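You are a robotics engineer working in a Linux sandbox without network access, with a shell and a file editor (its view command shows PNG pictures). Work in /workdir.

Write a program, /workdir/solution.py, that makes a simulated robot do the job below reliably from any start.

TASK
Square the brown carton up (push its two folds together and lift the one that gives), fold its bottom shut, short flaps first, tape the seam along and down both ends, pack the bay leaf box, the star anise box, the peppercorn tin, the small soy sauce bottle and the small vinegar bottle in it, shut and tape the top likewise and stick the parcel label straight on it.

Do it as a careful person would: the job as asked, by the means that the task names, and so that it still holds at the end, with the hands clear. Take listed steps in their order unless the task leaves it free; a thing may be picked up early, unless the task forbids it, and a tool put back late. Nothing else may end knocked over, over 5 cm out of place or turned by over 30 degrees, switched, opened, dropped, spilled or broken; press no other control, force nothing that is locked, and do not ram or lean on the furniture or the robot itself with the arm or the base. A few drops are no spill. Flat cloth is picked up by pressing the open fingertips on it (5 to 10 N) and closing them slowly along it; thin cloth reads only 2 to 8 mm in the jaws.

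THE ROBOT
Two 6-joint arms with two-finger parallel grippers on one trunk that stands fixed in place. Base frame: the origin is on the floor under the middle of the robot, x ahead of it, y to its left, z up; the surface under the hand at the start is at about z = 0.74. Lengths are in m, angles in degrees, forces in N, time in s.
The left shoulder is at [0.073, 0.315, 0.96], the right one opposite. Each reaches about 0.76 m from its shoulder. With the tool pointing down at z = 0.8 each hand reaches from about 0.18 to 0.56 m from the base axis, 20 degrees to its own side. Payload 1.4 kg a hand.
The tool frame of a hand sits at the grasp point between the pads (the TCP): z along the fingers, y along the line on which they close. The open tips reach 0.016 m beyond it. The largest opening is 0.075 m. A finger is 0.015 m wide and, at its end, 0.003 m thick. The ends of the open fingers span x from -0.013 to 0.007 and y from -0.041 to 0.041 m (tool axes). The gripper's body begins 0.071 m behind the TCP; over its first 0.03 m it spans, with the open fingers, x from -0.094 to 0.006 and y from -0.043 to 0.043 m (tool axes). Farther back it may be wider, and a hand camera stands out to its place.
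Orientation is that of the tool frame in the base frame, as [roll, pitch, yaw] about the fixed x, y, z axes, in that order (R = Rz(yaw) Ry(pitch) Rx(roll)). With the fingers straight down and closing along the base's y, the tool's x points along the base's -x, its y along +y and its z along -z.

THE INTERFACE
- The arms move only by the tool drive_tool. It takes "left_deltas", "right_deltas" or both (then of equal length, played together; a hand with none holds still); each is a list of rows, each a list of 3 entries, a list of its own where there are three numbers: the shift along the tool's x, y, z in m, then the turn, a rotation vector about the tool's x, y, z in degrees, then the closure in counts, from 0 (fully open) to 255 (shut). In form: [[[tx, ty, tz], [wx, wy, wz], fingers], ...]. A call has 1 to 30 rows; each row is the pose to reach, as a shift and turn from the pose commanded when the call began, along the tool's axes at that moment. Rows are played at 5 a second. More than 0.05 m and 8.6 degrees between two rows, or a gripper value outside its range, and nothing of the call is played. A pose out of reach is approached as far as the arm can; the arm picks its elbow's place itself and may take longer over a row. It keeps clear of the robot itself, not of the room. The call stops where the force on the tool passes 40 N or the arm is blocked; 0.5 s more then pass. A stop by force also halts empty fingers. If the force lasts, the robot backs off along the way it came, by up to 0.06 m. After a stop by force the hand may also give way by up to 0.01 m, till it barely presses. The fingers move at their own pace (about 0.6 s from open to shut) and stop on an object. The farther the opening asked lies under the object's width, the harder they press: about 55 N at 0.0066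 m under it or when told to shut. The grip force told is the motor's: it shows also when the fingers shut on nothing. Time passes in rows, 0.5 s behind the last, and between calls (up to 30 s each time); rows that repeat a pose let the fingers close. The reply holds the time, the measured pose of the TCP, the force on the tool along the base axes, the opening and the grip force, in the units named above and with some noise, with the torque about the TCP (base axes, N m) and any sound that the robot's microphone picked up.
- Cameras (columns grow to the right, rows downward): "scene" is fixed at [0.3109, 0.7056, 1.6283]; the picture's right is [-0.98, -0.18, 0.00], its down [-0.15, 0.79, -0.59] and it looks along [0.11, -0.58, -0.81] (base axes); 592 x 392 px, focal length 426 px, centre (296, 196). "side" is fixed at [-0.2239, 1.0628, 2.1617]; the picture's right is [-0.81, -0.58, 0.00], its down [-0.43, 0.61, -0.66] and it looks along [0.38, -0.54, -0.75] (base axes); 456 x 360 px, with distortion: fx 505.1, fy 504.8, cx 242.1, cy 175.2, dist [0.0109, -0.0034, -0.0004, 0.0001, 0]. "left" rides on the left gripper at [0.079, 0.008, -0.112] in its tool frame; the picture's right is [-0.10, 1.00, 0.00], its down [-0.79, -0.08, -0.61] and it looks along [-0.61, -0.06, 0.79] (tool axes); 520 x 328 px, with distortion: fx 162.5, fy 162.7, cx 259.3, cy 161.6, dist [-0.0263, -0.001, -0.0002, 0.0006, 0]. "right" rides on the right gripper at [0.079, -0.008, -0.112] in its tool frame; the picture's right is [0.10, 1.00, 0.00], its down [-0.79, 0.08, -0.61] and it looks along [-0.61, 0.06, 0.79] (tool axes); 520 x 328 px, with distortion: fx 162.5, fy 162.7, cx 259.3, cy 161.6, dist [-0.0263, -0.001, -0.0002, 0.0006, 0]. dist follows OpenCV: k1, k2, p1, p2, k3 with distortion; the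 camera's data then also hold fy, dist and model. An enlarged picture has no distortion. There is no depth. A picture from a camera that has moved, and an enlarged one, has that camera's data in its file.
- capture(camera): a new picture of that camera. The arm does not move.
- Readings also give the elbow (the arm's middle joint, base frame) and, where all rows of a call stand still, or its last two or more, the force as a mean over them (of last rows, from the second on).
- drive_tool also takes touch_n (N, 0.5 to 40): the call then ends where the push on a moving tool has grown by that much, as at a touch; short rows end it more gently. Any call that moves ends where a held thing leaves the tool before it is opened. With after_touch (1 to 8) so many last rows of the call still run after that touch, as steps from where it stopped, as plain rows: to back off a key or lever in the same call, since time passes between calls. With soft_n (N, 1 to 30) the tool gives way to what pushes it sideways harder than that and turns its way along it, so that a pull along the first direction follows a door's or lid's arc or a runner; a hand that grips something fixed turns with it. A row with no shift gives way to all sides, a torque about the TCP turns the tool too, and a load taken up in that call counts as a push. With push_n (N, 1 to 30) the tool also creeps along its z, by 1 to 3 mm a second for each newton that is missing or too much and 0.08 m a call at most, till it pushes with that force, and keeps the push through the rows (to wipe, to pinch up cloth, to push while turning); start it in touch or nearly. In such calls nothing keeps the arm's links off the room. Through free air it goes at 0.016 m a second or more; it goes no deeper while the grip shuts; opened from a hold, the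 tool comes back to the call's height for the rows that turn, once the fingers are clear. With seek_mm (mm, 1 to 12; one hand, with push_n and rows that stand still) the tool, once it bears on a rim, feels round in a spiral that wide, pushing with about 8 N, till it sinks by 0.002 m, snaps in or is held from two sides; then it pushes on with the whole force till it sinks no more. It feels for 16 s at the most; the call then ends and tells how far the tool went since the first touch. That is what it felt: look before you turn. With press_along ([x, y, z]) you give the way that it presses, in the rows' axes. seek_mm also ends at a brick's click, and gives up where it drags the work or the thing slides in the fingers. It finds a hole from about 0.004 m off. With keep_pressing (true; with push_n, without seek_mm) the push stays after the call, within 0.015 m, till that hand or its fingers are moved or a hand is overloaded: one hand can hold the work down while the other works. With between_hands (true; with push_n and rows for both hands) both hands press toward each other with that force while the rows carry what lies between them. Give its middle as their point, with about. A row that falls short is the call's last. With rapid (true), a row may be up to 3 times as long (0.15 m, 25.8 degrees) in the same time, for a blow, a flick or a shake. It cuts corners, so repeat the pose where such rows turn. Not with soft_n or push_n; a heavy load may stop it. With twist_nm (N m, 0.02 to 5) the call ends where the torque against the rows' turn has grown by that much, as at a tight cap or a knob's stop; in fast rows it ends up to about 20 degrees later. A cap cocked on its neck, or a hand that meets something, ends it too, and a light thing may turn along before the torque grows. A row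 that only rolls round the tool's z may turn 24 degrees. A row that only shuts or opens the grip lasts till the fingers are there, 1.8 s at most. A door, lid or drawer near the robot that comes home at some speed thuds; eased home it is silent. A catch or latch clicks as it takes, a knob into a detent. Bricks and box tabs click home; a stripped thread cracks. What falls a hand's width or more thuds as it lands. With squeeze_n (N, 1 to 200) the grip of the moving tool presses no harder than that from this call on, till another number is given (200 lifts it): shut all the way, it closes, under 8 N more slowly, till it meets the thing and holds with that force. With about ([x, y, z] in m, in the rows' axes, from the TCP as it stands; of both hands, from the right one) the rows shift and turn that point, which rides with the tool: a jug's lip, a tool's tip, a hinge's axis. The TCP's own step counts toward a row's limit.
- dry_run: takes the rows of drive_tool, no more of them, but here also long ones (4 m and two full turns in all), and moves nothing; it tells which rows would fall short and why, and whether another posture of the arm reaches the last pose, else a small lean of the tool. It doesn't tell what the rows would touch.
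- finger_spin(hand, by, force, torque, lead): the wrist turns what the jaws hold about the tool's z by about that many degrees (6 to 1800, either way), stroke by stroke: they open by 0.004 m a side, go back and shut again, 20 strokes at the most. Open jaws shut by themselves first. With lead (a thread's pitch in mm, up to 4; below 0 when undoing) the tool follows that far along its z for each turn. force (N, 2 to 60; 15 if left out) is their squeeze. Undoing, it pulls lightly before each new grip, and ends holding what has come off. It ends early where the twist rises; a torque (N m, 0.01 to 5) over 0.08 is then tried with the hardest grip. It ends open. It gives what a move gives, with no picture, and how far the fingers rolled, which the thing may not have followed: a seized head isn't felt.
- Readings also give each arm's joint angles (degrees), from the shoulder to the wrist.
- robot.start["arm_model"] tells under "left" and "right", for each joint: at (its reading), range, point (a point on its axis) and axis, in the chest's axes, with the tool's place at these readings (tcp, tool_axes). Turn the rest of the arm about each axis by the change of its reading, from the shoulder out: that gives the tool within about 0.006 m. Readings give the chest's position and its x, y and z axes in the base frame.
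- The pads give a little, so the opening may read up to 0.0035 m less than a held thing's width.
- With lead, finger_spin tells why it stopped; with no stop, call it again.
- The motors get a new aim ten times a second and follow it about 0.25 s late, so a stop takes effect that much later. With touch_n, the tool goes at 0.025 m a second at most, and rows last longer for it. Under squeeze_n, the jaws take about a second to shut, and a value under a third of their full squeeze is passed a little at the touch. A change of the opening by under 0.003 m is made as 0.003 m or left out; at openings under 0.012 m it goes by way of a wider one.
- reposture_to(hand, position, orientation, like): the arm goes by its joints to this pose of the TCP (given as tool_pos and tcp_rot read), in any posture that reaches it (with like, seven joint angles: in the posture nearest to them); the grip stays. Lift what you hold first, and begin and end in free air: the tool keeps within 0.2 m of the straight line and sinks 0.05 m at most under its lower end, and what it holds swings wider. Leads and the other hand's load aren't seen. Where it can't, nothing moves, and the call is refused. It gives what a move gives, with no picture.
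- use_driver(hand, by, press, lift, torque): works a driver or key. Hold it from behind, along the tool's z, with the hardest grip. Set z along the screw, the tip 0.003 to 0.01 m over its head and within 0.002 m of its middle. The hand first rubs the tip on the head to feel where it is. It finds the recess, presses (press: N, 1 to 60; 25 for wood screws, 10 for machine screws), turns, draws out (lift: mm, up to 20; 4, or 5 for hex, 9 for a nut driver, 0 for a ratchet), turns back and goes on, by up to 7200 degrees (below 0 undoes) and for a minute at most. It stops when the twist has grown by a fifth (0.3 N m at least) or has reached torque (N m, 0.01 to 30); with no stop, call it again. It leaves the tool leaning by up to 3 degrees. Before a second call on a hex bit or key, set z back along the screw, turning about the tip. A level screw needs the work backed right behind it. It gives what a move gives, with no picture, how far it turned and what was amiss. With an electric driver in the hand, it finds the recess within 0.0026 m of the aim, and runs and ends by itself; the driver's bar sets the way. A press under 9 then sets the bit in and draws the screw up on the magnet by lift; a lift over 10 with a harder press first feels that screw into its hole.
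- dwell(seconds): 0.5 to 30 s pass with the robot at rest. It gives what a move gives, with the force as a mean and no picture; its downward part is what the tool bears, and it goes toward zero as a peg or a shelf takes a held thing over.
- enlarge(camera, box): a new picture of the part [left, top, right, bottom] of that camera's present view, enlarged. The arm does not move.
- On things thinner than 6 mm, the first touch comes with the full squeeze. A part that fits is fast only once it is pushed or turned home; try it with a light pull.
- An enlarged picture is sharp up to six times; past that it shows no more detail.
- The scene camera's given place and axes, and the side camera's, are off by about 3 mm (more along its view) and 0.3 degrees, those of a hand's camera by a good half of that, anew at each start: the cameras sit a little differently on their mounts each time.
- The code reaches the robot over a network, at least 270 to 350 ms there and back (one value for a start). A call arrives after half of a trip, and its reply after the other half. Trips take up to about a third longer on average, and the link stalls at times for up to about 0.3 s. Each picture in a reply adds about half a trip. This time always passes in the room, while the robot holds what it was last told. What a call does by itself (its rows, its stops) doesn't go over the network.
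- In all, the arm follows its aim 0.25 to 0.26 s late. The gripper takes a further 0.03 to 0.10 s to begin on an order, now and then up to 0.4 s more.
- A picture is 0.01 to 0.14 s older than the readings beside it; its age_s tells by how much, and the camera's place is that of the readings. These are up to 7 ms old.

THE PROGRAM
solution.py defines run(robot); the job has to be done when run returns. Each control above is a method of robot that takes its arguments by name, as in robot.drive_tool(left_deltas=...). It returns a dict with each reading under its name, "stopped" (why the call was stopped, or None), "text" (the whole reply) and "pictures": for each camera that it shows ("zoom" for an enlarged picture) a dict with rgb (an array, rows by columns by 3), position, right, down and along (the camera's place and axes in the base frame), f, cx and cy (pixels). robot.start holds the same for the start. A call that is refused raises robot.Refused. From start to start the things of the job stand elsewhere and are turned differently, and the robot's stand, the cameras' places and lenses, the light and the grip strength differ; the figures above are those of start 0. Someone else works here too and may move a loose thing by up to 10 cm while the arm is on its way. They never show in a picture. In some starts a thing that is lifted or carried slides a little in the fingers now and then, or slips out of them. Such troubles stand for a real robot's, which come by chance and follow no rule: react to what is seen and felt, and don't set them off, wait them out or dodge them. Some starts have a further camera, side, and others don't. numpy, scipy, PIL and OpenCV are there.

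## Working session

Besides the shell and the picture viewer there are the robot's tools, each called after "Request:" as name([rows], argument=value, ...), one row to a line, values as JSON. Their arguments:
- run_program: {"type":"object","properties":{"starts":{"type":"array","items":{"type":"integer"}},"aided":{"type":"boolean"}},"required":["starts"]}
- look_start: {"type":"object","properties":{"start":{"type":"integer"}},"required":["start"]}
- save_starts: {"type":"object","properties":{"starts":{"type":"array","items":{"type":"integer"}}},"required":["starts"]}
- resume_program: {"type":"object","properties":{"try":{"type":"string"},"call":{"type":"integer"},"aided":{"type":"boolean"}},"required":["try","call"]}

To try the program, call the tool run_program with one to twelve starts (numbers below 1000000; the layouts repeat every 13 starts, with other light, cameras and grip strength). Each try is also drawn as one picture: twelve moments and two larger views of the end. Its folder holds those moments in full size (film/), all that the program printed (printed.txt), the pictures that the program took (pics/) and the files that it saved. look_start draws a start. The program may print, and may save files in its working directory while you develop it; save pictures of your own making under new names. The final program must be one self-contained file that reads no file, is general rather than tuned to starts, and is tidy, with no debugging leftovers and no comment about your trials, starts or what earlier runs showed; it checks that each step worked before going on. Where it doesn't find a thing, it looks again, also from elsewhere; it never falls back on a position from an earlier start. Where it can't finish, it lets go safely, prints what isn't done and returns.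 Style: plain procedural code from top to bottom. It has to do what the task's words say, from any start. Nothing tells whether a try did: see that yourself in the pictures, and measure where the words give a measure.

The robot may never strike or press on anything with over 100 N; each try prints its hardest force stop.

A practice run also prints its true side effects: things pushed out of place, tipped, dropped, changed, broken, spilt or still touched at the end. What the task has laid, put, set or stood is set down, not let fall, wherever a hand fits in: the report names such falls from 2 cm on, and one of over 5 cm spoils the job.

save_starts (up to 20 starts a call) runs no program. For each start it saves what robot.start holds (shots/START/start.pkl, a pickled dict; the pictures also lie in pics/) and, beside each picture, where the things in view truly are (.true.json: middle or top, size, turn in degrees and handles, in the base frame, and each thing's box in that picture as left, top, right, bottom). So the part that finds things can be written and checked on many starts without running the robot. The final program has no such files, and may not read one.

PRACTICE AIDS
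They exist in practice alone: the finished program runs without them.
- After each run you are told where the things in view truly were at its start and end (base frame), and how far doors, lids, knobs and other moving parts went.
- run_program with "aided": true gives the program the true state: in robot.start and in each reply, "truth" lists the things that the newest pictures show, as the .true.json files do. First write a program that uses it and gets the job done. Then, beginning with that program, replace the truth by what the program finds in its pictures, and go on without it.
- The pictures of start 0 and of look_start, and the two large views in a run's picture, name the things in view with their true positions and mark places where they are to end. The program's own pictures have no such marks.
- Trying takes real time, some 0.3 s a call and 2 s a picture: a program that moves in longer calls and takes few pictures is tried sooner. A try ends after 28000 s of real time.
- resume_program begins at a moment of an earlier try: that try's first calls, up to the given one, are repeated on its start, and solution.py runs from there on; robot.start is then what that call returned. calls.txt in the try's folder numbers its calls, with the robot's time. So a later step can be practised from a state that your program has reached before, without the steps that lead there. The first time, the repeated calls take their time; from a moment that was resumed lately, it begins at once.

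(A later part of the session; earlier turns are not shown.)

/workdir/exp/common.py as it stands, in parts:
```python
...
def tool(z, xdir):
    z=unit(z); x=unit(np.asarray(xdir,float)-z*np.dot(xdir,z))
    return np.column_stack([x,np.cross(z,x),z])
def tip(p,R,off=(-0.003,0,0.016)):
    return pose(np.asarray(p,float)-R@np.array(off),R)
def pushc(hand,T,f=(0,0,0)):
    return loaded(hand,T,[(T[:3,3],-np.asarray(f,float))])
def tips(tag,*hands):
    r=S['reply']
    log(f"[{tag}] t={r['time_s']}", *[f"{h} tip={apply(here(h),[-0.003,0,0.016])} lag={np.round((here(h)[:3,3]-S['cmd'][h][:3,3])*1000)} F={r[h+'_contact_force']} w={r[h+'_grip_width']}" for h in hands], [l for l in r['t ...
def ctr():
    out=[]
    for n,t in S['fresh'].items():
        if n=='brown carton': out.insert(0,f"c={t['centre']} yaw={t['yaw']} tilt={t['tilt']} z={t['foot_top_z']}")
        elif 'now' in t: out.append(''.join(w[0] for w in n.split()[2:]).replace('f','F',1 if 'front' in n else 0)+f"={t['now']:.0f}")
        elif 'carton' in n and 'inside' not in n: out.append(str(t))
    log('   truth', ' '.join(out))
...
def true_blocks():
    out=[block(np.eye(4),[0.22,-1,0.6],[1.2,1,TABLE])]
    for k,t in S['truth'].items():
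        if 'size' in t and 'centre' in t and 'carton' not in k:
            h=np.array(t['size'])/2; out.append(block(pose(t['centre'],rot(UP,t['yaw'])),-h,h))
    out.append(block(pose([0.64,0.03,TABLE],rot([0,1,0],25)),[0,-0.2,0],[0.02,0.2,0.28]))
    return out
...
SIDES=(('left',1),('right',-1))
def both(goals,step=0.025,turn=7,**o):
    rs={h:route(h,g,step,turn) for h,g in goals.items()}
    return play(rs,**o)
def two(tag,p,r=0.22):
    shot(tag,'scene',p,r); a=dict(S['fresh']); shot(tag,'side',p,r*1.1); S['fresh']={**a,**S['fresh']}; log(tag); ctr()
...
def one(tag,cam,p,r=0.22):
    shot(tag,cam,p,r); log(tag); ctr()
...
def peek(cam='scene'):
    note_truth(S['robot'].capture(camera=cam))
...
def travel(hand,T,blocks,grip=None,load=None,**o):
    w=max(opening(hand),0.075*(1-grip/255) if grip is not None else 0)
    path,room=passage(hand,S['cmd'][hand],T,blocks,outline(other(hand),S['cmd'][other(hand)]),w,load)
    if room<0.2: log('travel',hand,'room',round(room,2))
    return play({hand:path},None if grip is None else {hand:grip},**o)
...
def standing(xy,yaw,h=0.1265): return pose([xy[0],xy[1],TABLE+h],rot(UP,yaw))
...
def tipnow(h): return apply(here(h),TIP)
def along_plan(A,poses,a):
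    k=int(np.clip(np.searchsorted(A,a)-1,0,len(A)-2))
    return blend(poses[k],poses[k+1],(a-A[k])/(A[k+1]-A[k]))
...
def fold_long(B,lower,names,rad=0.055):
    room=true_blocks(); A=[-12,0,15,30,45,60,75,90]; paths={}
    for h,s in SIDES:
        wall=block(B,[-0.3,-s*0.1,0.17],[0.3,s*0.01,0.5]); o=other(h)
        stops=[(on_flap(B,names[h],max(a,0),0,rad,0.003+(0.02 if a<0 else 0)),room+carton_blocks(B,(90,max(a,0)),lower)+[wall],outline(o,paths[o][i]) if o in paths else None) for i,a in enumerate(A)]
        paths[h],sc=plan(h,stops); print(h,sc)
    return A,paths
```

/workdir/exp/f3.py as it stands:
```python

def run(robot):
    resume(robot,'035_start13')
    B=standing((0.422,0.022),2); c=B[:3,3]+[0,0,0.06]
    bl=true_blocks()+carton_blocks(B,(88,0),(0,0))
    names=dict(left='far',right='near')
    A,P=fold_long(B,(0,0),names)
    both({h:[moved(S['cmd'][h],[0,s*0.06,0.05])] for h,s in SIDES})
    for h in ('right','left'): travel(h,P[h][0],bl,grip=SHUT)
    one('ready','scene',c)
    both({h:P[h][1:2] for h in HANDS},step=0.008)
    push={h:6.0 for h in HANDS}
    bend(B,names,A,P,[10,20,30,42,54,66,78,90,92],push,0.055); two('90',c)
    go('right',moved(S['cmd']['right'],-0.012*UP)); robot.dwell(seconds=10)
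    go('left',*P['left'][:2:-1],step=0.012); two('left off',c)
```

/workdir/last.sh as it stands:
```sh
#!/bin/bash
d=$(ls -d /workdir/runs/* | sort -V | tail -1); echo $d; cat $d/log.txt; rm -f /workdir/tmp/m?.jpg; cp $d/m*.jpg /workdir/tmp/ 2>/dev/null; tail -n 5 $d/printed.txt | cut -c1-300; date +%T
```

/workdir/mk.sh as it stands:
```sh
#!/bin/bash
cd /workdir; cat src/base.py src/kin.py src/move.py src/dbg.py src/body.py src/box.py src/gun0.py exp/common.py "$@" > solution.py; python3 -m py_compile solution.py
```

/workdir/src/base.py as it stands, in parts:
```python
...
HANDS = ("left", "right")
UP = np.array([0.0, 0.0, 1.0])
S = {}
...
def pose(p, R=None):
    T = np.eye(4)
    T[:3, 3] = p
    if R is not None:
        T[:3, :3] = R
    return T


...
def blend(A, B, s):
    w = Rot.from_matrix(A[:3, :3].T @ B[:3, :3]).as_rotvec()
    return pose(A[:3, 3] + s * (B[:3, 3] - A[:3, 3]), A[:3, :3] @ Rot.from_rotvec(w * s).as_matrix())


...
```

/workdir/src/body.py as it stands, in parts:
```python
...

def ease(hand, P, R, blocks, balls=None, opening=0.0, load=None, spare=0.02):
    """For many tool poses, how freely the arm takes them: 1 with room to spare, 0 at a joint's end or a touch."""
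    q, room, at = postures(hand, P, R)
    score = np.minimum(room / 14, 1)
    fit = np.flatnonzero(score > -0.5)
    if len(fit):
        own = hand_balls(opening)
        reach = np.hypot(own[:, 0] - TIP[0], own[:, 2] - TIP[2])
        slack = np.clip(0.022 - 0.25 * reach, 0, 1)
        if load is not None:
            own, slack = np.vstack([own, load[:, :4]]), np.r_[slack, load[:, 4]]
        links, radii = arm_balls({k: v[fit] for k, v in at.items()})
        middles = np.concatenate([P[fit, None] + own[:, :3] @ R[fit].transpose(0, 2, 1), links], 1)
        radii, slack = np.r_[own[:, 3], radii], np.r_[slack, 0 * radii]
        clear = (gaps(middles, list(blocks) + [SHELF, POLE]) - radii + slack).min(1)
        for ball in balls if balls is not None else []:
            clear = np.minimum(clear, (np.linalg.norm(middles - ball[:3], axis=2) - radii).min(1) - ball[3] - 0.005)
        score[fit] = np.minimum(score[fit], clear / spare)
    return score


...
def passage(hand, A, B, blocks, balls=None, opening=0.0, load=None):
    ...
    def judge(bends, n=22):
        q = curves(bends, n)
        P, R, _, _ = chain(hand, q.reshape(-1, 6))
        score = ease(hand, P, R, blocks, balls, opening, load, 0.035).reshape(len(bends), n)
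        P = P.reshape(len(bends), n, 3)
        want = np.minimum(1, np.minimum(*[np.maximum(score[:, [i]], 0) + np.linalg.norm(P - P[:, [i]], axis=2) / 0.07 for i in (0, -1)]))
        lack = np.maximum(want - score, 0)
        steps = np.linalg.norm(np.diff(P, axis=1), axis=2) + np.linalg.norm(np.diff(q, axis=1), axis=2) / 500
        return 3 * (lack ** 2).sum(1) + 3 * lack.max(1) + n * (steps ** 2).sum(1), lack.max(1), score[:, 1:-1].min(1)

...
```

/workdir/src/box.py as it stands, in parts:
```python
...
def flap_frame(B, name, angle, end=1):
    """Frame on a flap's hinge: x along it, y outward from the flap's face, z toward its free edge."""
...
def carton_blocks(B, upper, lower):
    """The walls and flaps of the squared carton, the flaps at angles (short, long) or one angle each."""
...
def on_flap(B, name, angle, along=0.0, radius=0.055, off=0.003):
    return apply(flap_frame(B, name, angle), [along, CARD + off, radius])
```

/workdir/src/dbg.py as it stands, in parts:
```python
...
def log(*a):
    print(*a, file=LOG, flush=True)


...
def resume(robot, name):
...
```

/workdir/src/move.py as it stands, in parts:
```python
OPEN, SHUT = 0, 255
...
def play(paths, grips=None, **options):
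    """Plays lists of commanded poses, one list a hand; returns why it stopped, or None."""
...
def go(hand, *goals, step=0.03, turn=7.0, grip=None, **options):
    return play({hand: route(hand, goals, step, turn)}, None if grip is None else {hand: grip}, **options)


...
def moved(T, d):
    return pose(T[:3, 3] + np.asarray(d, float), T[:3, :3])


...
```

View /workdir/tmp/m0.jpg

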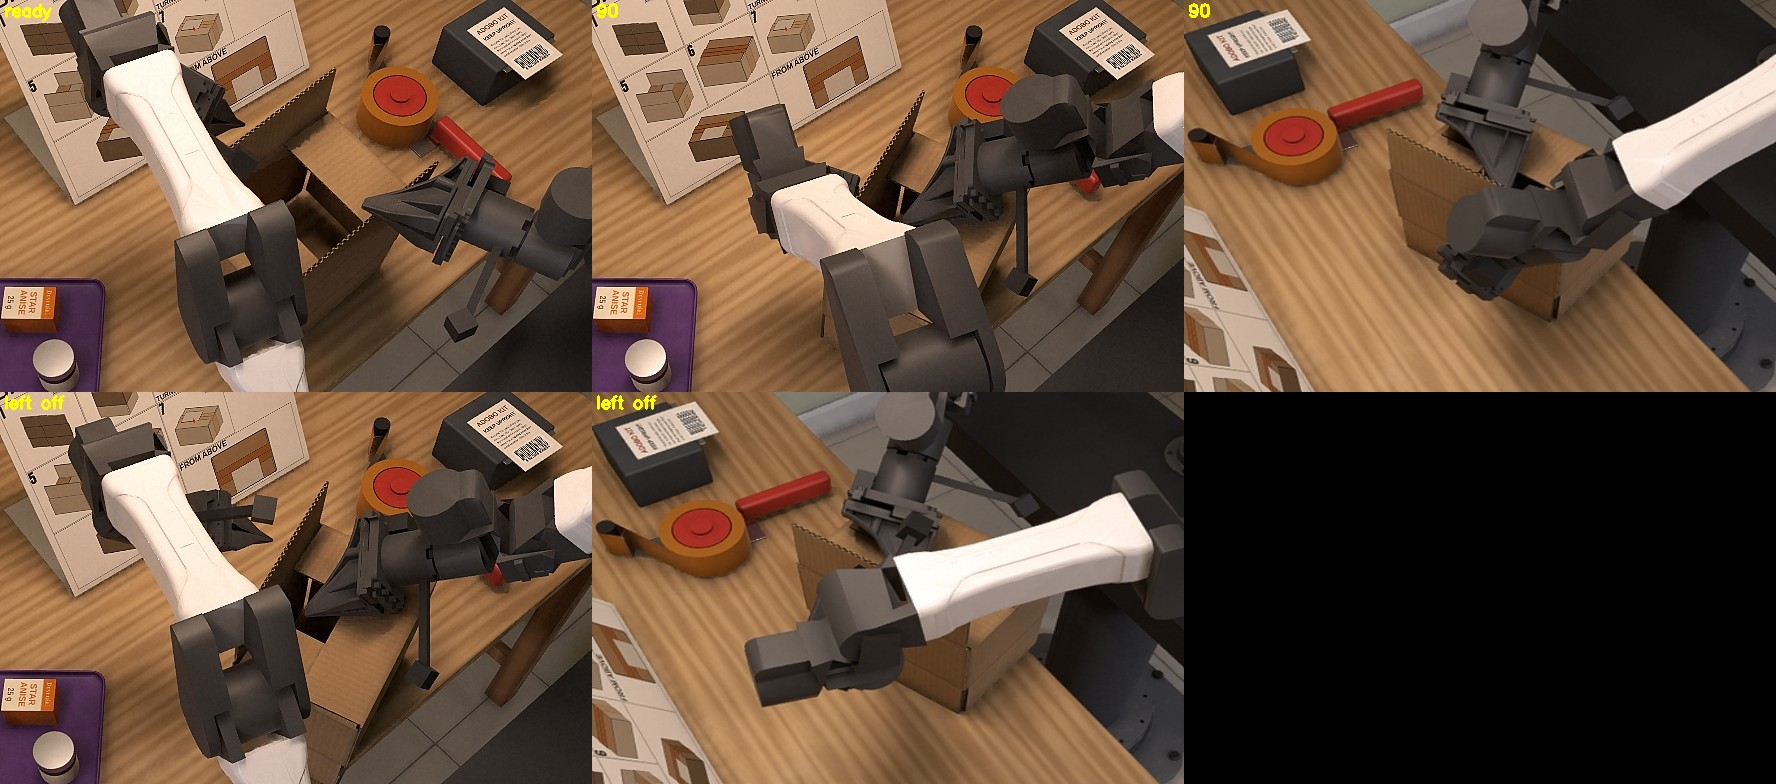

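```bash
cd /workdir; python3 - <<'E'
b=open('src/body.py').read()
b=b.replace("load=None, spare=0.02):","load=None, spare=0.02, touch=0.022):").replace("np.clip(0.022 - 0.25 * reach, 0, 1)","np.clip(touch - 0.25 * reach, 0, 1)").replace("opening, load, 0.035)","opening, load, 0.04, 0.0)")
open('src/body.py','w').write(b)
c=open('exp/f3.py').read()
c=c.replace("travel(h,P[h][0],bl,grip=SHUT)","travel(h,moved(P[h][0],0.025*flap_frame(B,names[h],0)[:3,1]),bl,grip=SHUT)")
c=c.replace("both({h:P[h][1:2] for h in HANDS},step=0.008)","both({h:P[h][1:2] for h in HANDS},step=0.008); tips('at',*HANDS); peek(); ctr()")
open('exp/f3.py','w').write(c)
E
./mk.sh exp/f3.py
```

```text
(no output)
```

Request:
resume_program(try="035_start13", call=88, aided=true)

```text
start 13: the program ran to its end; ended at 337 s after 32 calls; force stops 0; side effects: padala carton back bottom is still touched; picture: runs/037_start13/film.png
truly, at the start (base frame, m): brown carton middle [0.419, 0.047, 0.742], turned -91.0 degrees; bay leaf box middle [0.67, 0.404, 0.76], turned 139.0 degrees; brown carton inside top [0.375, 0.048, 0.818], turned -91.0 degrees; star anise box middle [0.585, 0.306, 0.764], turned 139.0 degrees; peppercorn tin middle [0.497, 0.33, 0.772], turned 139.0 degrees; small soy sauce bottle middle [0.633, 0.49, 0.784], turned 139.0 degrees; small vinegar bottle middle [0.564, 0.411, 0.784], turned 139.0 degrees; parcel label middle [0.461, -0.459, 0.815], turned -94.0 degrees; brown carton back bottom flap middle [0.327, -0.1, 0.751], turned to 0.0 degrees (shut 90.0, open 0.0); brown carton front bottom flap middle [0.331, 0.049, 0.742], turned to 0.0 degrees (shut 90.0, open 0.0); brown carton left bottom flap middle [0.335, 0.084, 0.748], turned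 to 0.0 degrees (shut 90.0, open 0.0); brown carton back wall middle [0.416, -0.103, 0.751], turned to 178.0 degrees (shut 90.0, open 0.0); brown carton left wall middle [0.42, 0.082, 0.748], turned to 2.0 degrees (shut 90.0, open 0.0); brown carton back top flap middle [0.504, -0.105, 0.751], turned to 0.0 degrees (shut 90.0, open 0.0); brown carton front top flap middle [0.508, 0.045, 0.742], turned to 0.0 degrees (shut 90.0, open 0.0); brown carton left top flap middle [0.505, 0.08, 0.748], turned to 0.0 degrees (shut 90.0, open 0.0)
truly, at the end (base frame, m): brown carton middle [0.418, 0.014, 0.866], turned -84.0 degrees; bay leaf box middle [0.67, 0.404, 0.76], turned 139.0 degrees; brown carton inside top [0.495, 0.022, 0.911], turned -84.0 degrees; star anise box middle [0.585, 0.306, 0.764], turned 139.0 degrees; peppercorn tin middle [0.497, 0.33, 0.772], turned 139.0 degrees; small soy sauce bottle middle [0.633, 0.49, 0.784], turned 139.0 degrees; small vinegar bottle middle [0.564, 0.411, 0.784], turned 139.0 degrees; parcel label middle [0.461, -0.459, 0.815], turned -94.0 degrees; brown carton front bottom flap middle [0.419, 0.014, 0.955], turned to 1.5 degrees (shut 90.0, open 0.0); brown carton back bottom flap middle [0.543, 0.021, 0.942], turned to 48.7 degrees (shut 90.0, open 0.0); brown carton left bottom flap middle [0.486, 0.092, 0.914], turned to 89.4 degrees (shut 90.0, open 0.0); brown carton right bottom flap middle [0.504, -0.054, 0.914], turned to 88.6 degrees (shut 90.0, open 0.0); brown carton front top flap middle [0.418, 0.014, 0.778], turned to 0.1 degrees (shut 90.0, open 0.0); brown carton back wall middle [0.572, 0.025, 0.866], turned to 92.3 degrees (shut 90.0, open 0.0); brown carton left wall middle [0.483, 0.131, 0.866],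 turned to 87.7 degrees (shut 90.0, open 0.0); brown carton right wall middle [0.507, -0.092, 0.866], turned to 87.7 degrees (shut 90.0, open 0.0)
truly, parts that move: brown carton back bottom flap turns from 90 (shut) to 0 (open) degrees: 0 at the start, -1.3 to 82 on the way, 48.7 at the end; brown carton front bottom flap turns from 90 (shut) to 0 (open) degrees: 0 at the start, -1.5 to 13.2 on the way, 1.5 at the end; brown carton left bottom flap turns from 90 (shut) to 0 (open) degrees: 0 at the start, 0 to 89.4 on the way, 89.4 at the end; brown carton back wall turns from 90 (shut) to 0 (open) degrees: 178 at the start, 92.3 to 178 on the way, 92.3 at the end; brown carton left wall turns from 90 (shut) to 0 (open) degrees: 2 at the start, 2 to 87.7 on the way, 87.7 at the end; brown carton back top flap turns from 90 (shut) to 0 (open) degrees: 0 at the start, 0 to 0.4 on the way, 0.4 at the end; brown carton front top flap turns from 90 (shut) to 0 (open) degrees: 0 at the start, -0.9 to 1 on the way, 0.1 at the end; brown carton left top flap turns from 90 (shut) to 0 (open) degrees: 0 at the start, 0 to 1.2 on the way, 1.2 at the end
left 0.5695139437913894
right 0.7723567823916397
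```

```bash
cd /workdir; ./last.sh | sed 's/tilt=90 z=[^]]*]//'
```

```text
/workdir/runs/037_start13
resumed at 278.8 state of 266.8
travel left room -0.51
!! stopped None ["left hand out of reach, approached as far as the arm can: row 24 (row 24: the arm can't take that pose from this posture; short by 0.003 m and 2.0 degrees)"]
ready
   truth c=[0.345, 0.021, 0.866] yaw=-88.0  bbf=-1 Fbf=-2 bw=92 lbf=89 rbf=88 lw=88 btf=0 rw=88
[at] t=302.6 left tip=[0.506  0.0239 0.9685] lag=[ 3. -1. -3.] F=[10.2, -2.7, 2.6] w=0.0 right tip=[0.3375 0.0193 0.9738] lag=[-3.  0.  2.] F=[-2.6, -1.3, 2.0] w=0.0 
   truth c=[0.348, 0.022, 0.866] yaw=-88.0  Fbf=-1 bbf=-1 rbf=88 lbf=89 bw=93 rw=87 lw=87 Ftf=1
a=10 t=304.7 | left push=6.0 e=[ 5.  4. 16.] F=[-1.9, 1.5, 0.6] | right push=6.0 e=[-3.  1.  0.] F=[-7.8, -1.5, 1.9]
   truth c=[0.35, 0.021, 0.866] yaw=-87.0  Fbf=10 bbf=14 lbf=89 rbf=88 bw=93 rw=87 lw=87 Ftf=1
a=20 t=306.6 | left push=6.8 e=[4. 4. 8.] F=[-6.5, 1.2, 0.0] | right push=6.3 e=[-1.  4. -0.] F=[-9.1, -1.5, 4.2]
   truth c=[0.356, 0.023, 0.866] yaw=-88.0  Fbf=12 bbf=29 lbf=89 bw=93 rbf=88 lw=87 rw=87 Ftf=-1
a=30 t=308.5 | left push=7.7 e=[ 4. -4.  1.] F=[9.5, -1.4, 2.9] | right push=7.1 e=[-1.  4.  2.] F=[-8.4, -2.4, 5.2]
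   truth c=[0.366, 0.024, 0.866] yaw=-89.0  Fbf=13 bbf=52 lbf=89 rbf=89 bw=93 lw=87 rw=87 Ftf=-1
a=42 t=310.3 | left push=6.9 e=[ 4. -2. -5.] F=[10.1, 0.0, 2.8] | right push=7.9 e=[0. 6. 2.] F=[-10.9, -1.5, 5.8]
   truth c=[0.374, 0.024, 0.866] yaw=-89.0 tilt=91 z=[0.816, 0.917] Fbf=13 bbf=65 lbf=89 rbf=89 bw=93 lw=87 rw=87 Ftf=-1
a=54 t=312.4 | left push=6.5 e=[ 1. -9. -2.] F=[2.8, 0.3, 1.9] | right push=9.3 e=[-34. -52. -47.] F=[1.6, 1.9, -3.8]
   truth c=[0.387, 0.022, 0.866] yaw=-87.0  bbf=76 Fbf=1 lbf=89 rbf=89 Ftf=0 bw=93 rw=87 lw=87
a=66 t=315.3 | left push=4.4 e=[ 1. -2. -4.] F=[5.4, -0.2, 2.2] | right push=0.0 e=[  3. -12. -18.] F=[-2.3, -0.6, -0.2]
   truth c=[0.389, 0.022, 0.866] yaw=-86.0  Fbf=1 bbf=78 lbf=89 rbf=89 bw=93 lw=87 Ftf=-0 rw=87
a=78 t=316.9 | left push=4.1 e=[ 2. -3. -6.] F=[6.5, -0.7, 2.5] | right push=0.0 e=[ 2. -4. -8.] F=[-4.3, -3.7, 2.7]
   truth c=[0.399, 0.018, 0.866] yaw=-84.0  Fbf=1 bbf=82 lbf=89 rbf=90 lw=87 bw=93 rw=87 Ftf=-0
a=90 t=318.6 | left push=3.5 e=[ 1. -3. -6.] F=[2.7, -0.6, 3.1] | right push=0.0 e=[-0. -6. -4.] F=[-1.8, -0.1, -1.1]
   truth c=[0.404, 0.017, 0.866] yaw=-82.0  Fbf=2 lbf=89 bbf=82 rbf=90 lw=87 bw=93 Ftf=-0 rw=87
a=92 t=320.1 | left push=2.8 e=[ 1. -2. -7.] F=[6.7, -1.4, 1.6] | right push=0.0 e=[-1. -5. -3.] F=[-2.5, 0.8, -1.4]
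   truth c=[0.406, 0.017, 0.866] yaw=-81.0  Fbf=2 lbf=89 bbf=81 rbf=90 lw=87 bw=93 Ftf=-0 rw=87
90
   truth c=[0.406, 0.017, 0.866] yaw=-81.0  Fbf=2 lbf=89 bbf=81 rbf=90 lw=87 bw=93 Ftf=-0 rw=87
left off
   truth c=[0.418, 0.014, 0.866] yaw=-84.0  Fbf=2 bbf=49 lbf=89 rbf=89 Ftf=0 bw=92 lw=88 rw=88
left 0.5695139437913894
right 0.7723567823916397
14:52:33
```

```bash
cd /workdir
cat >> exp/common.py <<'E'
LIFT={'left':0.009,'right':0.002}
def press(B,jobs,force,Rs,look=True):
    """jobs: hand -> (flap, angle, along, radius, fixed normal push or None); force: hand -> vector in the flap frame"""
    goals={}; want={}
    for h,(name,a,al,rad,fix) in jobs.items():
        want[h]=on_flap(B,name,a,al,rad)+LIFT[h]*UP
        if fix: force[h][1]=-fix
        goals[h]=[pushc(h,tip(want[h],Rs[h]),flap_frame(B,name,a)[:3,:3]@force[h])]
    both(goals,step=0.008)
    s=f"t={S['reply']['time_s']}"
    for h,(name,a,al,rad,fix) in jobs.items():
        e=flap_frame(B,name,a)[:3,:3].T@(tipnow(h)-want[h])
        s+=f" | {h} a={a} f={force[h].round(1)} e={np.round(e*1000)} F={S['reply'][h+'_contact_force']}"
        lim=8 if fix else 3
        force[h]=np.clip(force[h]-220*e,[-3,-16,-lim],[3,0,lim])
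    log(s)
    if look: peek(); ctr()
E
cat > exp/f4.py <<'E'

def run(robot):
    resume(robot,'035_start13')
    B=standing((0.422,0.022),2); c=B[:3,3]+[0,0,0.06]
    bl=true_blocks()+carton_blocks(B,(88,0),(0,0))
    RL=tool([0.05,-0.7,-0.7],[-1,0,0]); 
    Rs=lambda a: dict(left=RL,right=blend(pose([0,0,0],tool([0.8,0.45,-0.4],[-0.55,0.8,-0.2])),pose([0,0,0],tool([0.6,0.5,-0.62],[-0.7,0.65,-0.25])),a/90)[:3,:3])
    both({h:[moved(S['cmd'][h],[0,s*0.06,0.05])] for h,s in SIDES})
    travel('right',tip(on_flap(B,'near',0,0,0.06,0.04),Rs(0)['right']),bl)
    travel('left',tip(on_flap(B,'far',0,0,0.09,0.03),RL),bl)
    go('left',tip(on_flap(B,'far',0,0,0.039,0.025),RL),step=0.015)
    one('ready','scene',c)
    f={h:np.zeros(3) for h in HANDS}
    press(B,dict(left=('far',0,0,0.03,None),right=('near',0,0,0.06,None)),f,Rs(0))
    f['left'][1]=-5; f['right'][1]=-6
    for a in (10,20,30,40,52,64,77,90): press(B,dict(left=('far',0,0,0.03,None),right=('near',a,0,0.06,None)),f,Rs(a))
    one('near','scene',c)
    f['left'][:]=0
    go('left',tip(on_flap(B,'far',0,0,0.039,0.02),RL),tip(on_flap(B,'far',0,0,0.069,0.02),RL),step=0.015)
    press(B,dict(left=('far',0,0,0.058,None),right=('near',90,0,0.06,11)),f,Rs(90))
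    f['left'][1]=-6; f['right'][2]=4
    for a in (10,20,30,40,52,64,77,90,92): press(B,dict(left=('far',a,0,0.058,None),right=('near',90,0,0.06,11)),f,Rs(90))
    two('90',c); robot.dwell(seconds=10)
    play({h:[tip(on_flap(B,n,a,0,0.06,0.01),Rs(90)[h]) for a in range(88,20,-6)] for h,n in (('left','far'),('right','near'))}); two('off',c)
E
./mk.sh exp/f4.py
```

```text
(no output)
```

Request:
resume_program(try="035_start13", call=88, aided=true)

```text
start 13: the program ran to its end; ended at 365 s after 52 calls; force stops 0; side effects: none; picture: runs/038_start13/film.png
truly, at the start (base frame, m): brown carton middle [0.419, 0.047, 0.742], turned -91.0 degrees; bay leaf box middle [0.67, 0.404, 0.76], turned 139.0 degrees; brown carton inside top [0.375, 0.048, 0.818], turned -91.0 degrees; star anise box middle [0.585, 0.306, 0.764], turned 139.0 degrees; peppercorn tin middle [0.497, 0.33, 0.772], turned 139.0 degrees; small soy sauce bottle middle [0.633, 0.49, 0.784], turned 139.0 degrees; small vinegar bottle middle [0.564, 0.411, 0.784], turned 139.0 degrees; parcel label middle [0.461, -0.459, 0.815], turned -94.0 degrees; brown carton back bottom flap middle [0.327, -0.1, 0.751], turned to 0.0 degrees (shut 90.0, open 0.0); brown carton front bottom flap middle [0.331, 0.049, 0.742], turned to 0.0 degrees (shut 90.0, open 0.0); brown carton left bottom flap middle [0.335, 0.084, 0.748], turned to 0.0 degrees (shut 90.0, open 0.0); brown carton back wall middle [0.416, -0.103, 0.751], turned to 178.0 degrees (shut 90.0, open 0.0); brown carton left wall middle [0.42, 0.082, 0.748], turned to 2.0 degrees (shut 90.0, open 0.0); brown carton back top flap middle [0.504, -0.105, 0.751], turned to 0.0 degrees (shut 90.0, open 0.0);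 brown carton front top flap middle [0.508, 0.045, 0.742], turned to 0.0 degrees (shut 90.0, open 0.0); brown carton left top flap middle [0.505, 0.08, 0.748], turned to 0.0 degrees (shut 90.0, open 0.0)
truly, at the end (base frame, m): brown carton middle [0.36, 0.014, 0.866], turned -83.0 degrees; bay leaf box middle [0.67, 0.404, 0.76], turned 139.0 degrees; brown carton inside top [0.437, 0.023, 0.911], turned -83.0 degrees; star anise box middle [0.585, 0.306, 0.764], turned 139.0 degrees; peppercorn tin middle [0.497, 0.33, 0.772], turned 139.0 degrees; small soy sauce bottle middle [0.633, 0.49, 0.784], turned 139.0 degrees; small vinegar bottle middle [0.564, 0.411, 0.784], turned 139.0 degrees; parcel label middle [0.461, -0.459, 0.815], turned -94.0 degrees; brown carton front bottom flap middle [0.391, 0.018, 0.94], turned to 53.3 degrees (shut 90.0, open 0.0); brown carton back bottom flap middle [0.532, 0.032, 0.95], turned to -29.4 degrees (shut 90.0, open 0.0); brown carton left bottom flap middle [0.427, 0.095, 0.914], turned to 89.3 degrees (shut 90.0, open 0.0); brown carton right bottom flap middle [0.447, -0.051, 0.915], turned to 87.8 degrees (shut 90.0, open 0.0); brown carton back wall middle [0.513, 0.029, 0.866], turned to 91.4 degrees (shut 90.0, open 0.0); brown carton left wall middle [0.423, 0.133, 0.866], turned to 88.6 degrees (shut 90.0, open 0.0); brown carton right wall middle [0.451, -0.089, 0.866], turned to 88.6 degrees (shut 90.0, open 0.0); brown carton front top flap middle [0.361, 0.014, 0.778], turned to 1.1 degrees (shut 90.0, open 0.0)
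truly, parts that move: brown carton back bottom flap turns from 90 (shut) to 0 (open) degrees: 0 at the start, -47.3 to 29.9 on the way, -29.4 at the end; brown carton front bottom flap turns from 90 (shut) to 0 (open) degrees: 0 at the start, -1.5 to 90.3 on the way, 53.3 at the end; brown carton left bottom flap turns from 90 (shut) to 0 (open) degrees: 0 at the start, 0 to 90 on the way, 89.3 at the end; brown carton back wall turns from 90 (shut) to 0 (open) degrees: 178 at the start, 90.5 to 178 on the way, 91.4 at the end; brown carton left wall turns from 90 (shut) to 0 (open) degrees: 2 at the start, 2 to 89.5 on the way, 88.6 at the end; brown carton back top flap turns from 90 (shut) to 0 (open) degrees: 0 at the start, 0 to 3.7 on the way, 3.7 at the end; brown carton front top flap turns from 90 (shut) to 0 (open) degrees: 0 at the start, -0.4 to 5.2 on the way, 1.1 at the end; brown carton left top flap turns from 90 (shut) to 0 (open) degrees: 0 at the start, 0 to 1.2 on the way, 1.2 at the end
```

```bash
cd /workdir; ./last.sh | sed 's/tilt=90 z=[^]]*]//; s/ [lr]bf=[0-9]*//g; s/ [lrb]w=[0-9]*//g'
```

```text
/workdir/runs/038_start13
resumed at 278.8 state of 266.8
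travel left room -0.59
!! stopped None ['left hand out of reach, approached as far as the arm can: row 25 (row 25: joint 4 at its end (1 is at the shoulder); short by 0.022 m and 3.0 degrees)']
ready
   truth c=[0.338, 0.019, 0.866] yaw=-88.0  bbf=0 Fbf=-2 btf=0
t=300.0 | left a=0 f=[0. 0. 0.] e=[-6. -9.  8.] F=[11.7, -2.5, 2.6] | right a=0 f=[0. 0. 0.] e=[ 0.  8. -7.] F=[-3.3, -0.4, -3.3]
   truth c=[0.337, 0.018, 0.866] yaw=-87.0  Fbf=2 bbf=2 Ftf=1
t=302.3 | left a=0 f=[ 1.3 -5.  -1.8] e=[ -5. -12.   8.] F=[8.3, 0.0, 1.6] | right a=10 f=[-0.1 -6.   1.5] e=[ 3. -0. 18.] F=[-8.2, -3.1, 2.2]
   truth c=[0.336, 0.016, 0.866] yaw=-86.0  bbf=7 Fbf=20 btf=0
t=304.9 | left a=0 f=[ 2.4 -2.4 -3. ] e=[-4. -4.  4.] F=[7.9, -0.6, 1.5] | right a=20 f=[-0.7 -6.  -2.6] e=[-17.   4. -49.] F=[-7.8, -1.4, 1.8]
   truth c=[0.343, 0.012, 0.866] yaw=-84.0  bbf=7 Fbf=9 Ftf=0
t=307.8 | left a=0 f=[ 3.  -1.5 -3. ] e=[-3.  3.  6.] F=[8.3, -0.2, 1.7] | right a=30 f=[ 2.9 -6.8  3. ] e=[ 8.  7. 17.] F=[-7.9, -3.5, 1.3]
   truth c=[0.35, 0.013, 0.867] yaw=-80.0  bbf=8 Fbf=25 btf=1
t=310.7 | left a=0 f=[ 3.  -2.2 -3. ] e=[-5. -3.  5.] F=[7.2, 1.0, 1.2] | right a=40 f=[ 1.1 -8.4 -0.7] e=[4. 3. 9.] F=[-6.9, 1.0, 3.3]
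   truth c=[0.345, 0.005, 0.866] yaw=-79.0  bbf=7 Fbf=44 btf=-0
t=313.2 | left a=0 f=[ 3.  -1.5 -3. ] e=[ -5. -12.   5.] F=[3.7, 0.5, 1.3] | right a=52 f=[ 0.2 -9.1 -2.6] e=[-3. -7. -7.] F=[-3.4, 2.3, 7.1]
   truth c=[0.336, -0.006, 0.866] yaw=-79.0  Fbf=71 bbf=4 Ftf=5
t=314.9 | left a=0 f=[ 3.  0. -3.] e=[ -5. -11.   6.] F=[8.2, -1.2, 2.8] | right a=64 f=[ 0.9 -7.6 -1.1] e=[ -2.  -8. -10.] F=[-5.5, -2.2, 5.0]
   truth c=[0.335, -0.007, 0.866] yaw=-79.0  Fbf=84 bbf=4 Ftf=5
t=316.8 | left a=0 f=[ 3.  0. -3.] e=[ -4. -10.   6.] F=[2.1, 0.7, 1.4] | right a=77 f=[ 1.4 -5.8  1. ] e=[ 0. -4. -4.] F=[-1.1, 1.1, 3.6]
   truth c=[0.337, -0.006, 0.866] yaw=-79.0  bbf=4 Fbf=90 Ftf=4
t=318.5 | left a=0 f=[ 3.  0. -3.] e=[-4. -9.  6.] F=[1.9, 1.4, -0.4] | right a=90 f=[ 1.4 -4.9  1.9] e=[ 4.  7. -0.] F=[-6.6, -4.7, 5.9]
   truth c=[0.338, -0.006, 0.866] yaw=-79.0  bbf=4 Fbf=90 Ftf=3
near
   truth c=[0.338, -0.006, 0.866] yaw=-79.0  bbf=4 Fbf=90 Ftf=3
!! stopped None ['left hand out of reach, approached as far as the arm can: row 4 (row 4: joint 4 at its end (1 is at the shoulder); short by 0.006 m and 0.0 degrees)']
t=323.3 | left a=0 f=[0. 0. 0.] e=[ -8.  -9. -16.] F=[13.0, -0.8, 1.6] | right a=90 f=[  0.5 -11.    1.9] e=[ 3.  4. -1.] F=[-4.1, -2.6, 11.9]
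   truth c=[0.339, -0.006, 0.866] yaw=-79.0  bbf=5 Fbf=90 Ftf=2
t=325.9 | left a=10 f=[ 1.8 -6.   3. ] e=[  4. -31.  15.] F=[1.8, 1.2, 0.1] | right a=90 f=[ -0.2 -11.    4. ] e=[ 3.  4. -0.] F=[-5.6, -1.0, 11.6]
   truth c=[0.339, -0.006, 0.866] yaw=-79.0  Fbf=90 bbf=30 Ftf=3
t=328.0 | left a=20 f=[ 1.   0.  -0.3] e=[  5. -32.  19.] F=[3.0, -2.5, 5.0] | right a=90 f=[ -0.9 -11.    4.1] e=[3. 4. 3.] F=[-2.9, 0.8, 9.5]
   truth c=[0.342, -0.005, 0.866] yaw=-79.0  Fbf=90 bbf=7 Ftf=-0
t=329.9 | left a=30 f=[ 0.  0. -3.] e=[  4. -19.  20.] F=[3.5, -3.2, 7.3] | right a=90 f=[ -1.5 -11.    3.5] e=[2. 4. 3.] F=[-2.1, 1.2, 9.9]
   truth c=[0.343, -0.006, 0.866] yaw=-79.0  Fbf=90 bbf=7 Ftf=-0
t=331.4 | left a=40 f=[-0.8  0.  -3. ] e=[ 2. -8. 22.] F=[5.6, -4.0, 8.1] | right a=90 f=[ -2.  -11.    2.9] e=[2. 4. 3.] F=[0.4, 2.0, 10.9]
   truth c=[0.343, -0.006, 0.866] yaw=-79.0  Fbf=90 bbf=8 Ftf=-0
t=333.1 | left a=52 f=[-1.3  0.  -3. ] e=[ 1.  4. 23.] F=[4.2, -4.0, 9.1] | right a=90 f=[ -2.5 -11.    2.2] e=[2. 3. 3.] F=[0.0, 3.1, 11.0]
   truth c=[0.343, -0.006, 0.866] yaw=-79.0  Fbf=90 bbf=11 Ftf=-0
t=334.8 | left a=64 f=[-1.7 -1.  -3. ] e=[ 2. 16. 24.] F=[4.7, -4.3, 9.2] | right a=90 f=[ -3.  -11.    1.6] e=[2. 3. 2.] F=[-1.1, 2.9, 10.9]
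   truth c=[0.343, -0.006, 0.866] yaw=-79.0  Fbf=90 bbf=16 Ftf=-0
!! stopped stopped in row 4 (right hand): the arm was blocked (hand on something outside); the commanded pose is now the measured one []
t=337.3 | left a=77 f=[-2.1 -4.5 -3. ] e=[ 7. 35. 25.] F=[-0.2, 0.3, 1.2] | right a=90 f=[ -3.  -11.    1.1] e=[14. 24. 10.] F=[-0.2, 0.2, 0.4]
   truth c=[0.351, 0.004, 0.866] yaw=-77.0  Fbf=78 bbf=10 Ftf=0
!! stopped stopped in row 18 (right hand): the arm was blocked (hand on something outside); the commanded pose is now the measured one []
t=342.7 | left a=90 f=[ -3.  -12.2  -3. ] e=[-17. -11. -50.] F=[-2.0, -0.4, 1.6] | right a=90 f=[ -3.  -11.   -1.1] e=[ 5. 24.  6.] F=[-0.9, -1.3, 1.8]
   truth c=[0.358, 0.01, 0.871] yaw=-80.0 tilt=92 z=[0.82, 0.922] Fbf=77 bbf=-47 btf=2
!! stopped stopped in row 18 (right hand): the arm was blocked (hand on something outside); the commanded pose is now the measured one []
t=348.1 | left a=92 f=[ 0.7 -9.8  3. ] e=[-10. -15.   3.] F=[-0.7, 0.1, 3.6] | right a=90 f=[ -3.  -11.   -2.4] e=[ 4. 24. -0.] F=[-0.1, 0.2, 1.9]
   truth c=[0.358, 0.013, 0.867] yaw=-81.0  Fbf=73 bbf=-42 btf=4
90
   truth c=[0.358, 0.013, 0.867] yaw=-81.0  Fbf=73 bbf=-42 btf=4
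off
   truth c=[0.36, 0.014, 0.866] yaw=-83.0  Fbf=53 bbf=-29 Ftf=1
14:55:40
```

```bash
cd /workdir
python3 - <<'E'
c=open('exp/common.py').read()
c=c[:c.index('def press(B')]
c+='''def press(B,jobs,off,Rs,look=True):
    """jobs: hand -> (flap, angle, along, radius, force in flap frame, hold); off: hand -> extra shift in the flap frame"""
    goals={}; want={}
    for h,(name,a,al,rad,f,hold) in jobs.items():
        Fr=flap_frame(B,name,a)[:3,:3]
        want[h]=on_flap(B,name,a,al,rad)+LIFT[h]*UP
        goals[h]=[moved(pushc(h,tip(want[h],Rs[h]),Fr@np.array(f,float)),Fr@off[h])]
    both(goals,step=0.008)
    s=f"t={S['reply']['time_s']}"
    for h,(name,a,al,rad,f,hold) in jobs.items():
        e=flap_frame(B,name,a)[:3,:3].T@(tipnow(h)-want[h])
        s+=f" | {h} a={a} o={np.round(off[h]*1000)} e={np.round(e*1000)} F={S['reply'][h+'_contact_force']}"
        off[h]=np.clip(off[h]-e*([0.4,0,0.7] if hold else [0.4,0.8,0.5]),[-0.01,-0.035,-0.02],[0.01,0.02,0.02])
    log(s)
    if look: peek(); ctr()
'''
open('exp/common.py','w').write(c)
E
cat > exp/f4.py <<'E'

def run(robot):
    resume(robot,'035_start13')
    B=standing((0.422,0.022),2); c=B[:3,3]+[0,0,0.06]
    bl=true_blocks()+carton_blocks(B,(88,0),(0,0))
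    names=dict(left='far',right='near'); A,P=fold_long(B,(0,0),names)
    R=lambda h,a: along_plan(A,P[h],a)[:3,:3]
    Rs=lambda l,r: dict(left=R('left',l),right=R('right',r))
    both({h:[moved(S['cmd'][h],[0,s*0.06,0.05])] for h,s in SIDES})
    travel('right',tip(on_flap(B,'near',0,0,0.03,0.045),R('right',0)),bl)
    travel('left',tip(on_flap(B,'far',0,0,0.069,0.035),R('left',30)),bl)
    one('ready','scene',c)
    o={h:np.zeros(3) for h in HANDS}; Z=(0,0,0)
    press(B,dict(left=('far',0,0,0.058,Z,0),right=('near',0,0,0.025,Z,0)),o,Rs(0,0))
    for a in (10,20,30,40,52,64,77,90): press(B,dict(left=('far',a,0,0.058,(0,-6,0),0),right=('near',0,0,0.025,(0,-5*math.cos(math.radians(a)),0),1)),o,Rs(a,0))
    one('far','scene',c); o={h:np.zeros(3) for h in HANDS}
    go('right',tip(on_flap(B,'near',0,0,0.03,0.02),R('right',0)),tip(on_flap(B,'near',0,0,0.06,0.02),R('right',0)),step=0.015)
    press(B,dict(left=('far',90,0,0.058,(0,-11,0),1),right=('near',0,0,0.058,Z,0)),o,Rs(90,0))
    for a in (10,20,30,40,52,64,77,90,92): press(B,dict(left=('far',90,0,0.058,(0,-11,4*math.cos(math.radians(a))),1),right=('near',a,0,0.058,(0,-6,0),0)),o,Rs(90,a))
    two('90',c); robot.dwell(seconds=10)
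    play({h:[tip(on_flap(B,n,a,0,0.06,0.01),R(h,90)) for a in range(88,20,-6)] for h,n in (('left','far'),('right','near'))}); two('off',c)
E
./mk.sh exp/f4.py
```

```text
(no output)
```

Request:
resume_program(try="035_start13", call=88, aided=true)

```text
start 13: the program ran to its end; ended at 361 s after 52 calls; force stops 0; side effects: padala carton back bottom is still touched; picture: runs/039_start13/film.png
truly, at the start (base frame, m): brown carton middle [0.419, 0.047, 0.742], turned -91.0 degrees; bay leaf box middle [0.67, 0.404, 0.76], turned 139.0 degrees; brown carton inside top [0.375, 0.048, 0.818], turned -91.0 degrees; star anise box middle [0.585, 0.306, 0.764], turned 139.0 degrees; peppercorn tin middle [0.497, 0.33, 0.772], turned 139.0 degrees; small soy sauce bottle middle [0.633, 0.49, 0.784], turned 139.0 degrees; small vinegar bottle middle [0.564, 0.411, 0.784], turned 139.0 degrees; parcel label middle [0.461, -0.459, 0.815], turned -94.0 degrees; brown carton back bottom flap middle [0.327, -0.1, 0.751], turned to 0.0 degrees (shut 90.0, open 0.0); brown carton front bottom flap middle [0.331, 0.049, 0.742], turned to 0.0 degrees (shut 90.0, open 0.0); brown carton left bottom flap middle [0.335, 0.084, 0.748], turned to 0.0 degrees (shut 90.0, open 0.0); brown carton back wall middle [0.416, -0.103, 0.751], turned to 178.0 degrees (shut 90.0, open 0.0); brown carton left wall middle [0.42, 0.082, 0.748], turned to 2.0 degrees (shut 90.0, open 0.0); brown carton back top flap middle [0.504, -0.105, 0.751], turned to 0.0 degrees (shut 90.0, open 0.0); brown carton front top flap middle [0.508, 0.045, 0.742], turned to 0.0 degrees (shut 90.0, open 0.0); brown carton left top flap middle [0.505, 0.08, 0.748], turned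 to 0.0 degrees (shut 90.0, open 0.0)
truly, at the end (base frame, m): brown carton middle [0.408, 0.017, 0.866], turned -72.0 degrees; bay leaf box middle [0.67, 0.404, 0.76], turned 139.0 degrees; brown carton inside top [0.482, 0.04, 0.911], turned -72.0 degrees; star anise box middle [0.585, 0.306, 0.764], turned 139.0 degrees; peppercorn tin middle [0.497, 0.33, 0.772], turned 139.0 degrees; small soy sauce bottle middle [0.633, 0.49, 0.784], turned 139.0 degrees; small vinegar bottle middle [0.564, 0.411, 0.784], turned 139.0 degrees; parcel label middle [0.461, -0.459, 0.815], turned -94.0 degrees; brown carton front bottom flap middle [0.409, 0.017, 0.955], turned to 1.3 degrees (shut 90.0, open 0.0); brown carton back bottom flap middle [0.528, 0.048, 0.94], turned to 53.3 degrees (shut 90.0, open 0.0); brown carton left bottom flap middle [0.458, 0.107, 0.911], turned to 92.6 degrees (shut 90.0, open 0.0); brown carton right bottom flap middle [0.507, -0.033, 0.913], turned to 90.5 degrees (shut 90.0, open 0.0); brown carton back wall middle [0.557, 0.057, 0.866], turned to 92.6 degrees (shut 90.0, open 0.0); brown carton left wall middle [0.448, 0.143, 0.866], turned to 87.4 degrees (shut 90.0, open 0.0); brown carton right wall middle [0.517, -0.07, 0.866], turned to 87.4 degrees (shut 90.0, open 0.0); brown carton front top flap middle [0.408, 0.017, 0.778], turned to -0.0 degrees (shut 90.0, open 0.0)
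truly, parts that move: brown carton back bottom flap turns from 90 (shut) to 0 (open) degrees: 0 at the start, -1.3 to 90.7 on the way, 53.3 at the end; brown carton front bottom flap turns from 90 (shut) to 0 (open) degrees: 0 at the start, -1.5 to 6.2 on the way, 1.3 at the end; brown carton left bottom flap turns from 90 (shut) to 0 (open) degrees: 0 at the start, 0 to 99.4 on the way, 92.6 at the end; brown carton back wall turns from 90 (shut) to 0 (open) degrees: 178 at the start, 88.1 to 178 on the way, 92.6 at the end; brown carton left wall turns from 90 (shut) to 0 (open) degrees: 2 at the start, 2 to 91.9 on the way, 87.4 at the end; brown carton back top flap turns from 90 (shut) to 0 (open) degrees: 0 at the start, 0 to 1.5 on the way, 1.5 at the end; brown carton front top flap turns from 90 (shut) to 0 (open) degrees: 0 at the start, -3.8 to 2.9 on the way, -0 at the end; brown carton left top flap turns from 90 (shut) to 0 (open) degrees: 0 at the start, 0 to 1.2 on the way, 1.2 at the end
left 0.5695139437913894
right 0.7723567823916397
```

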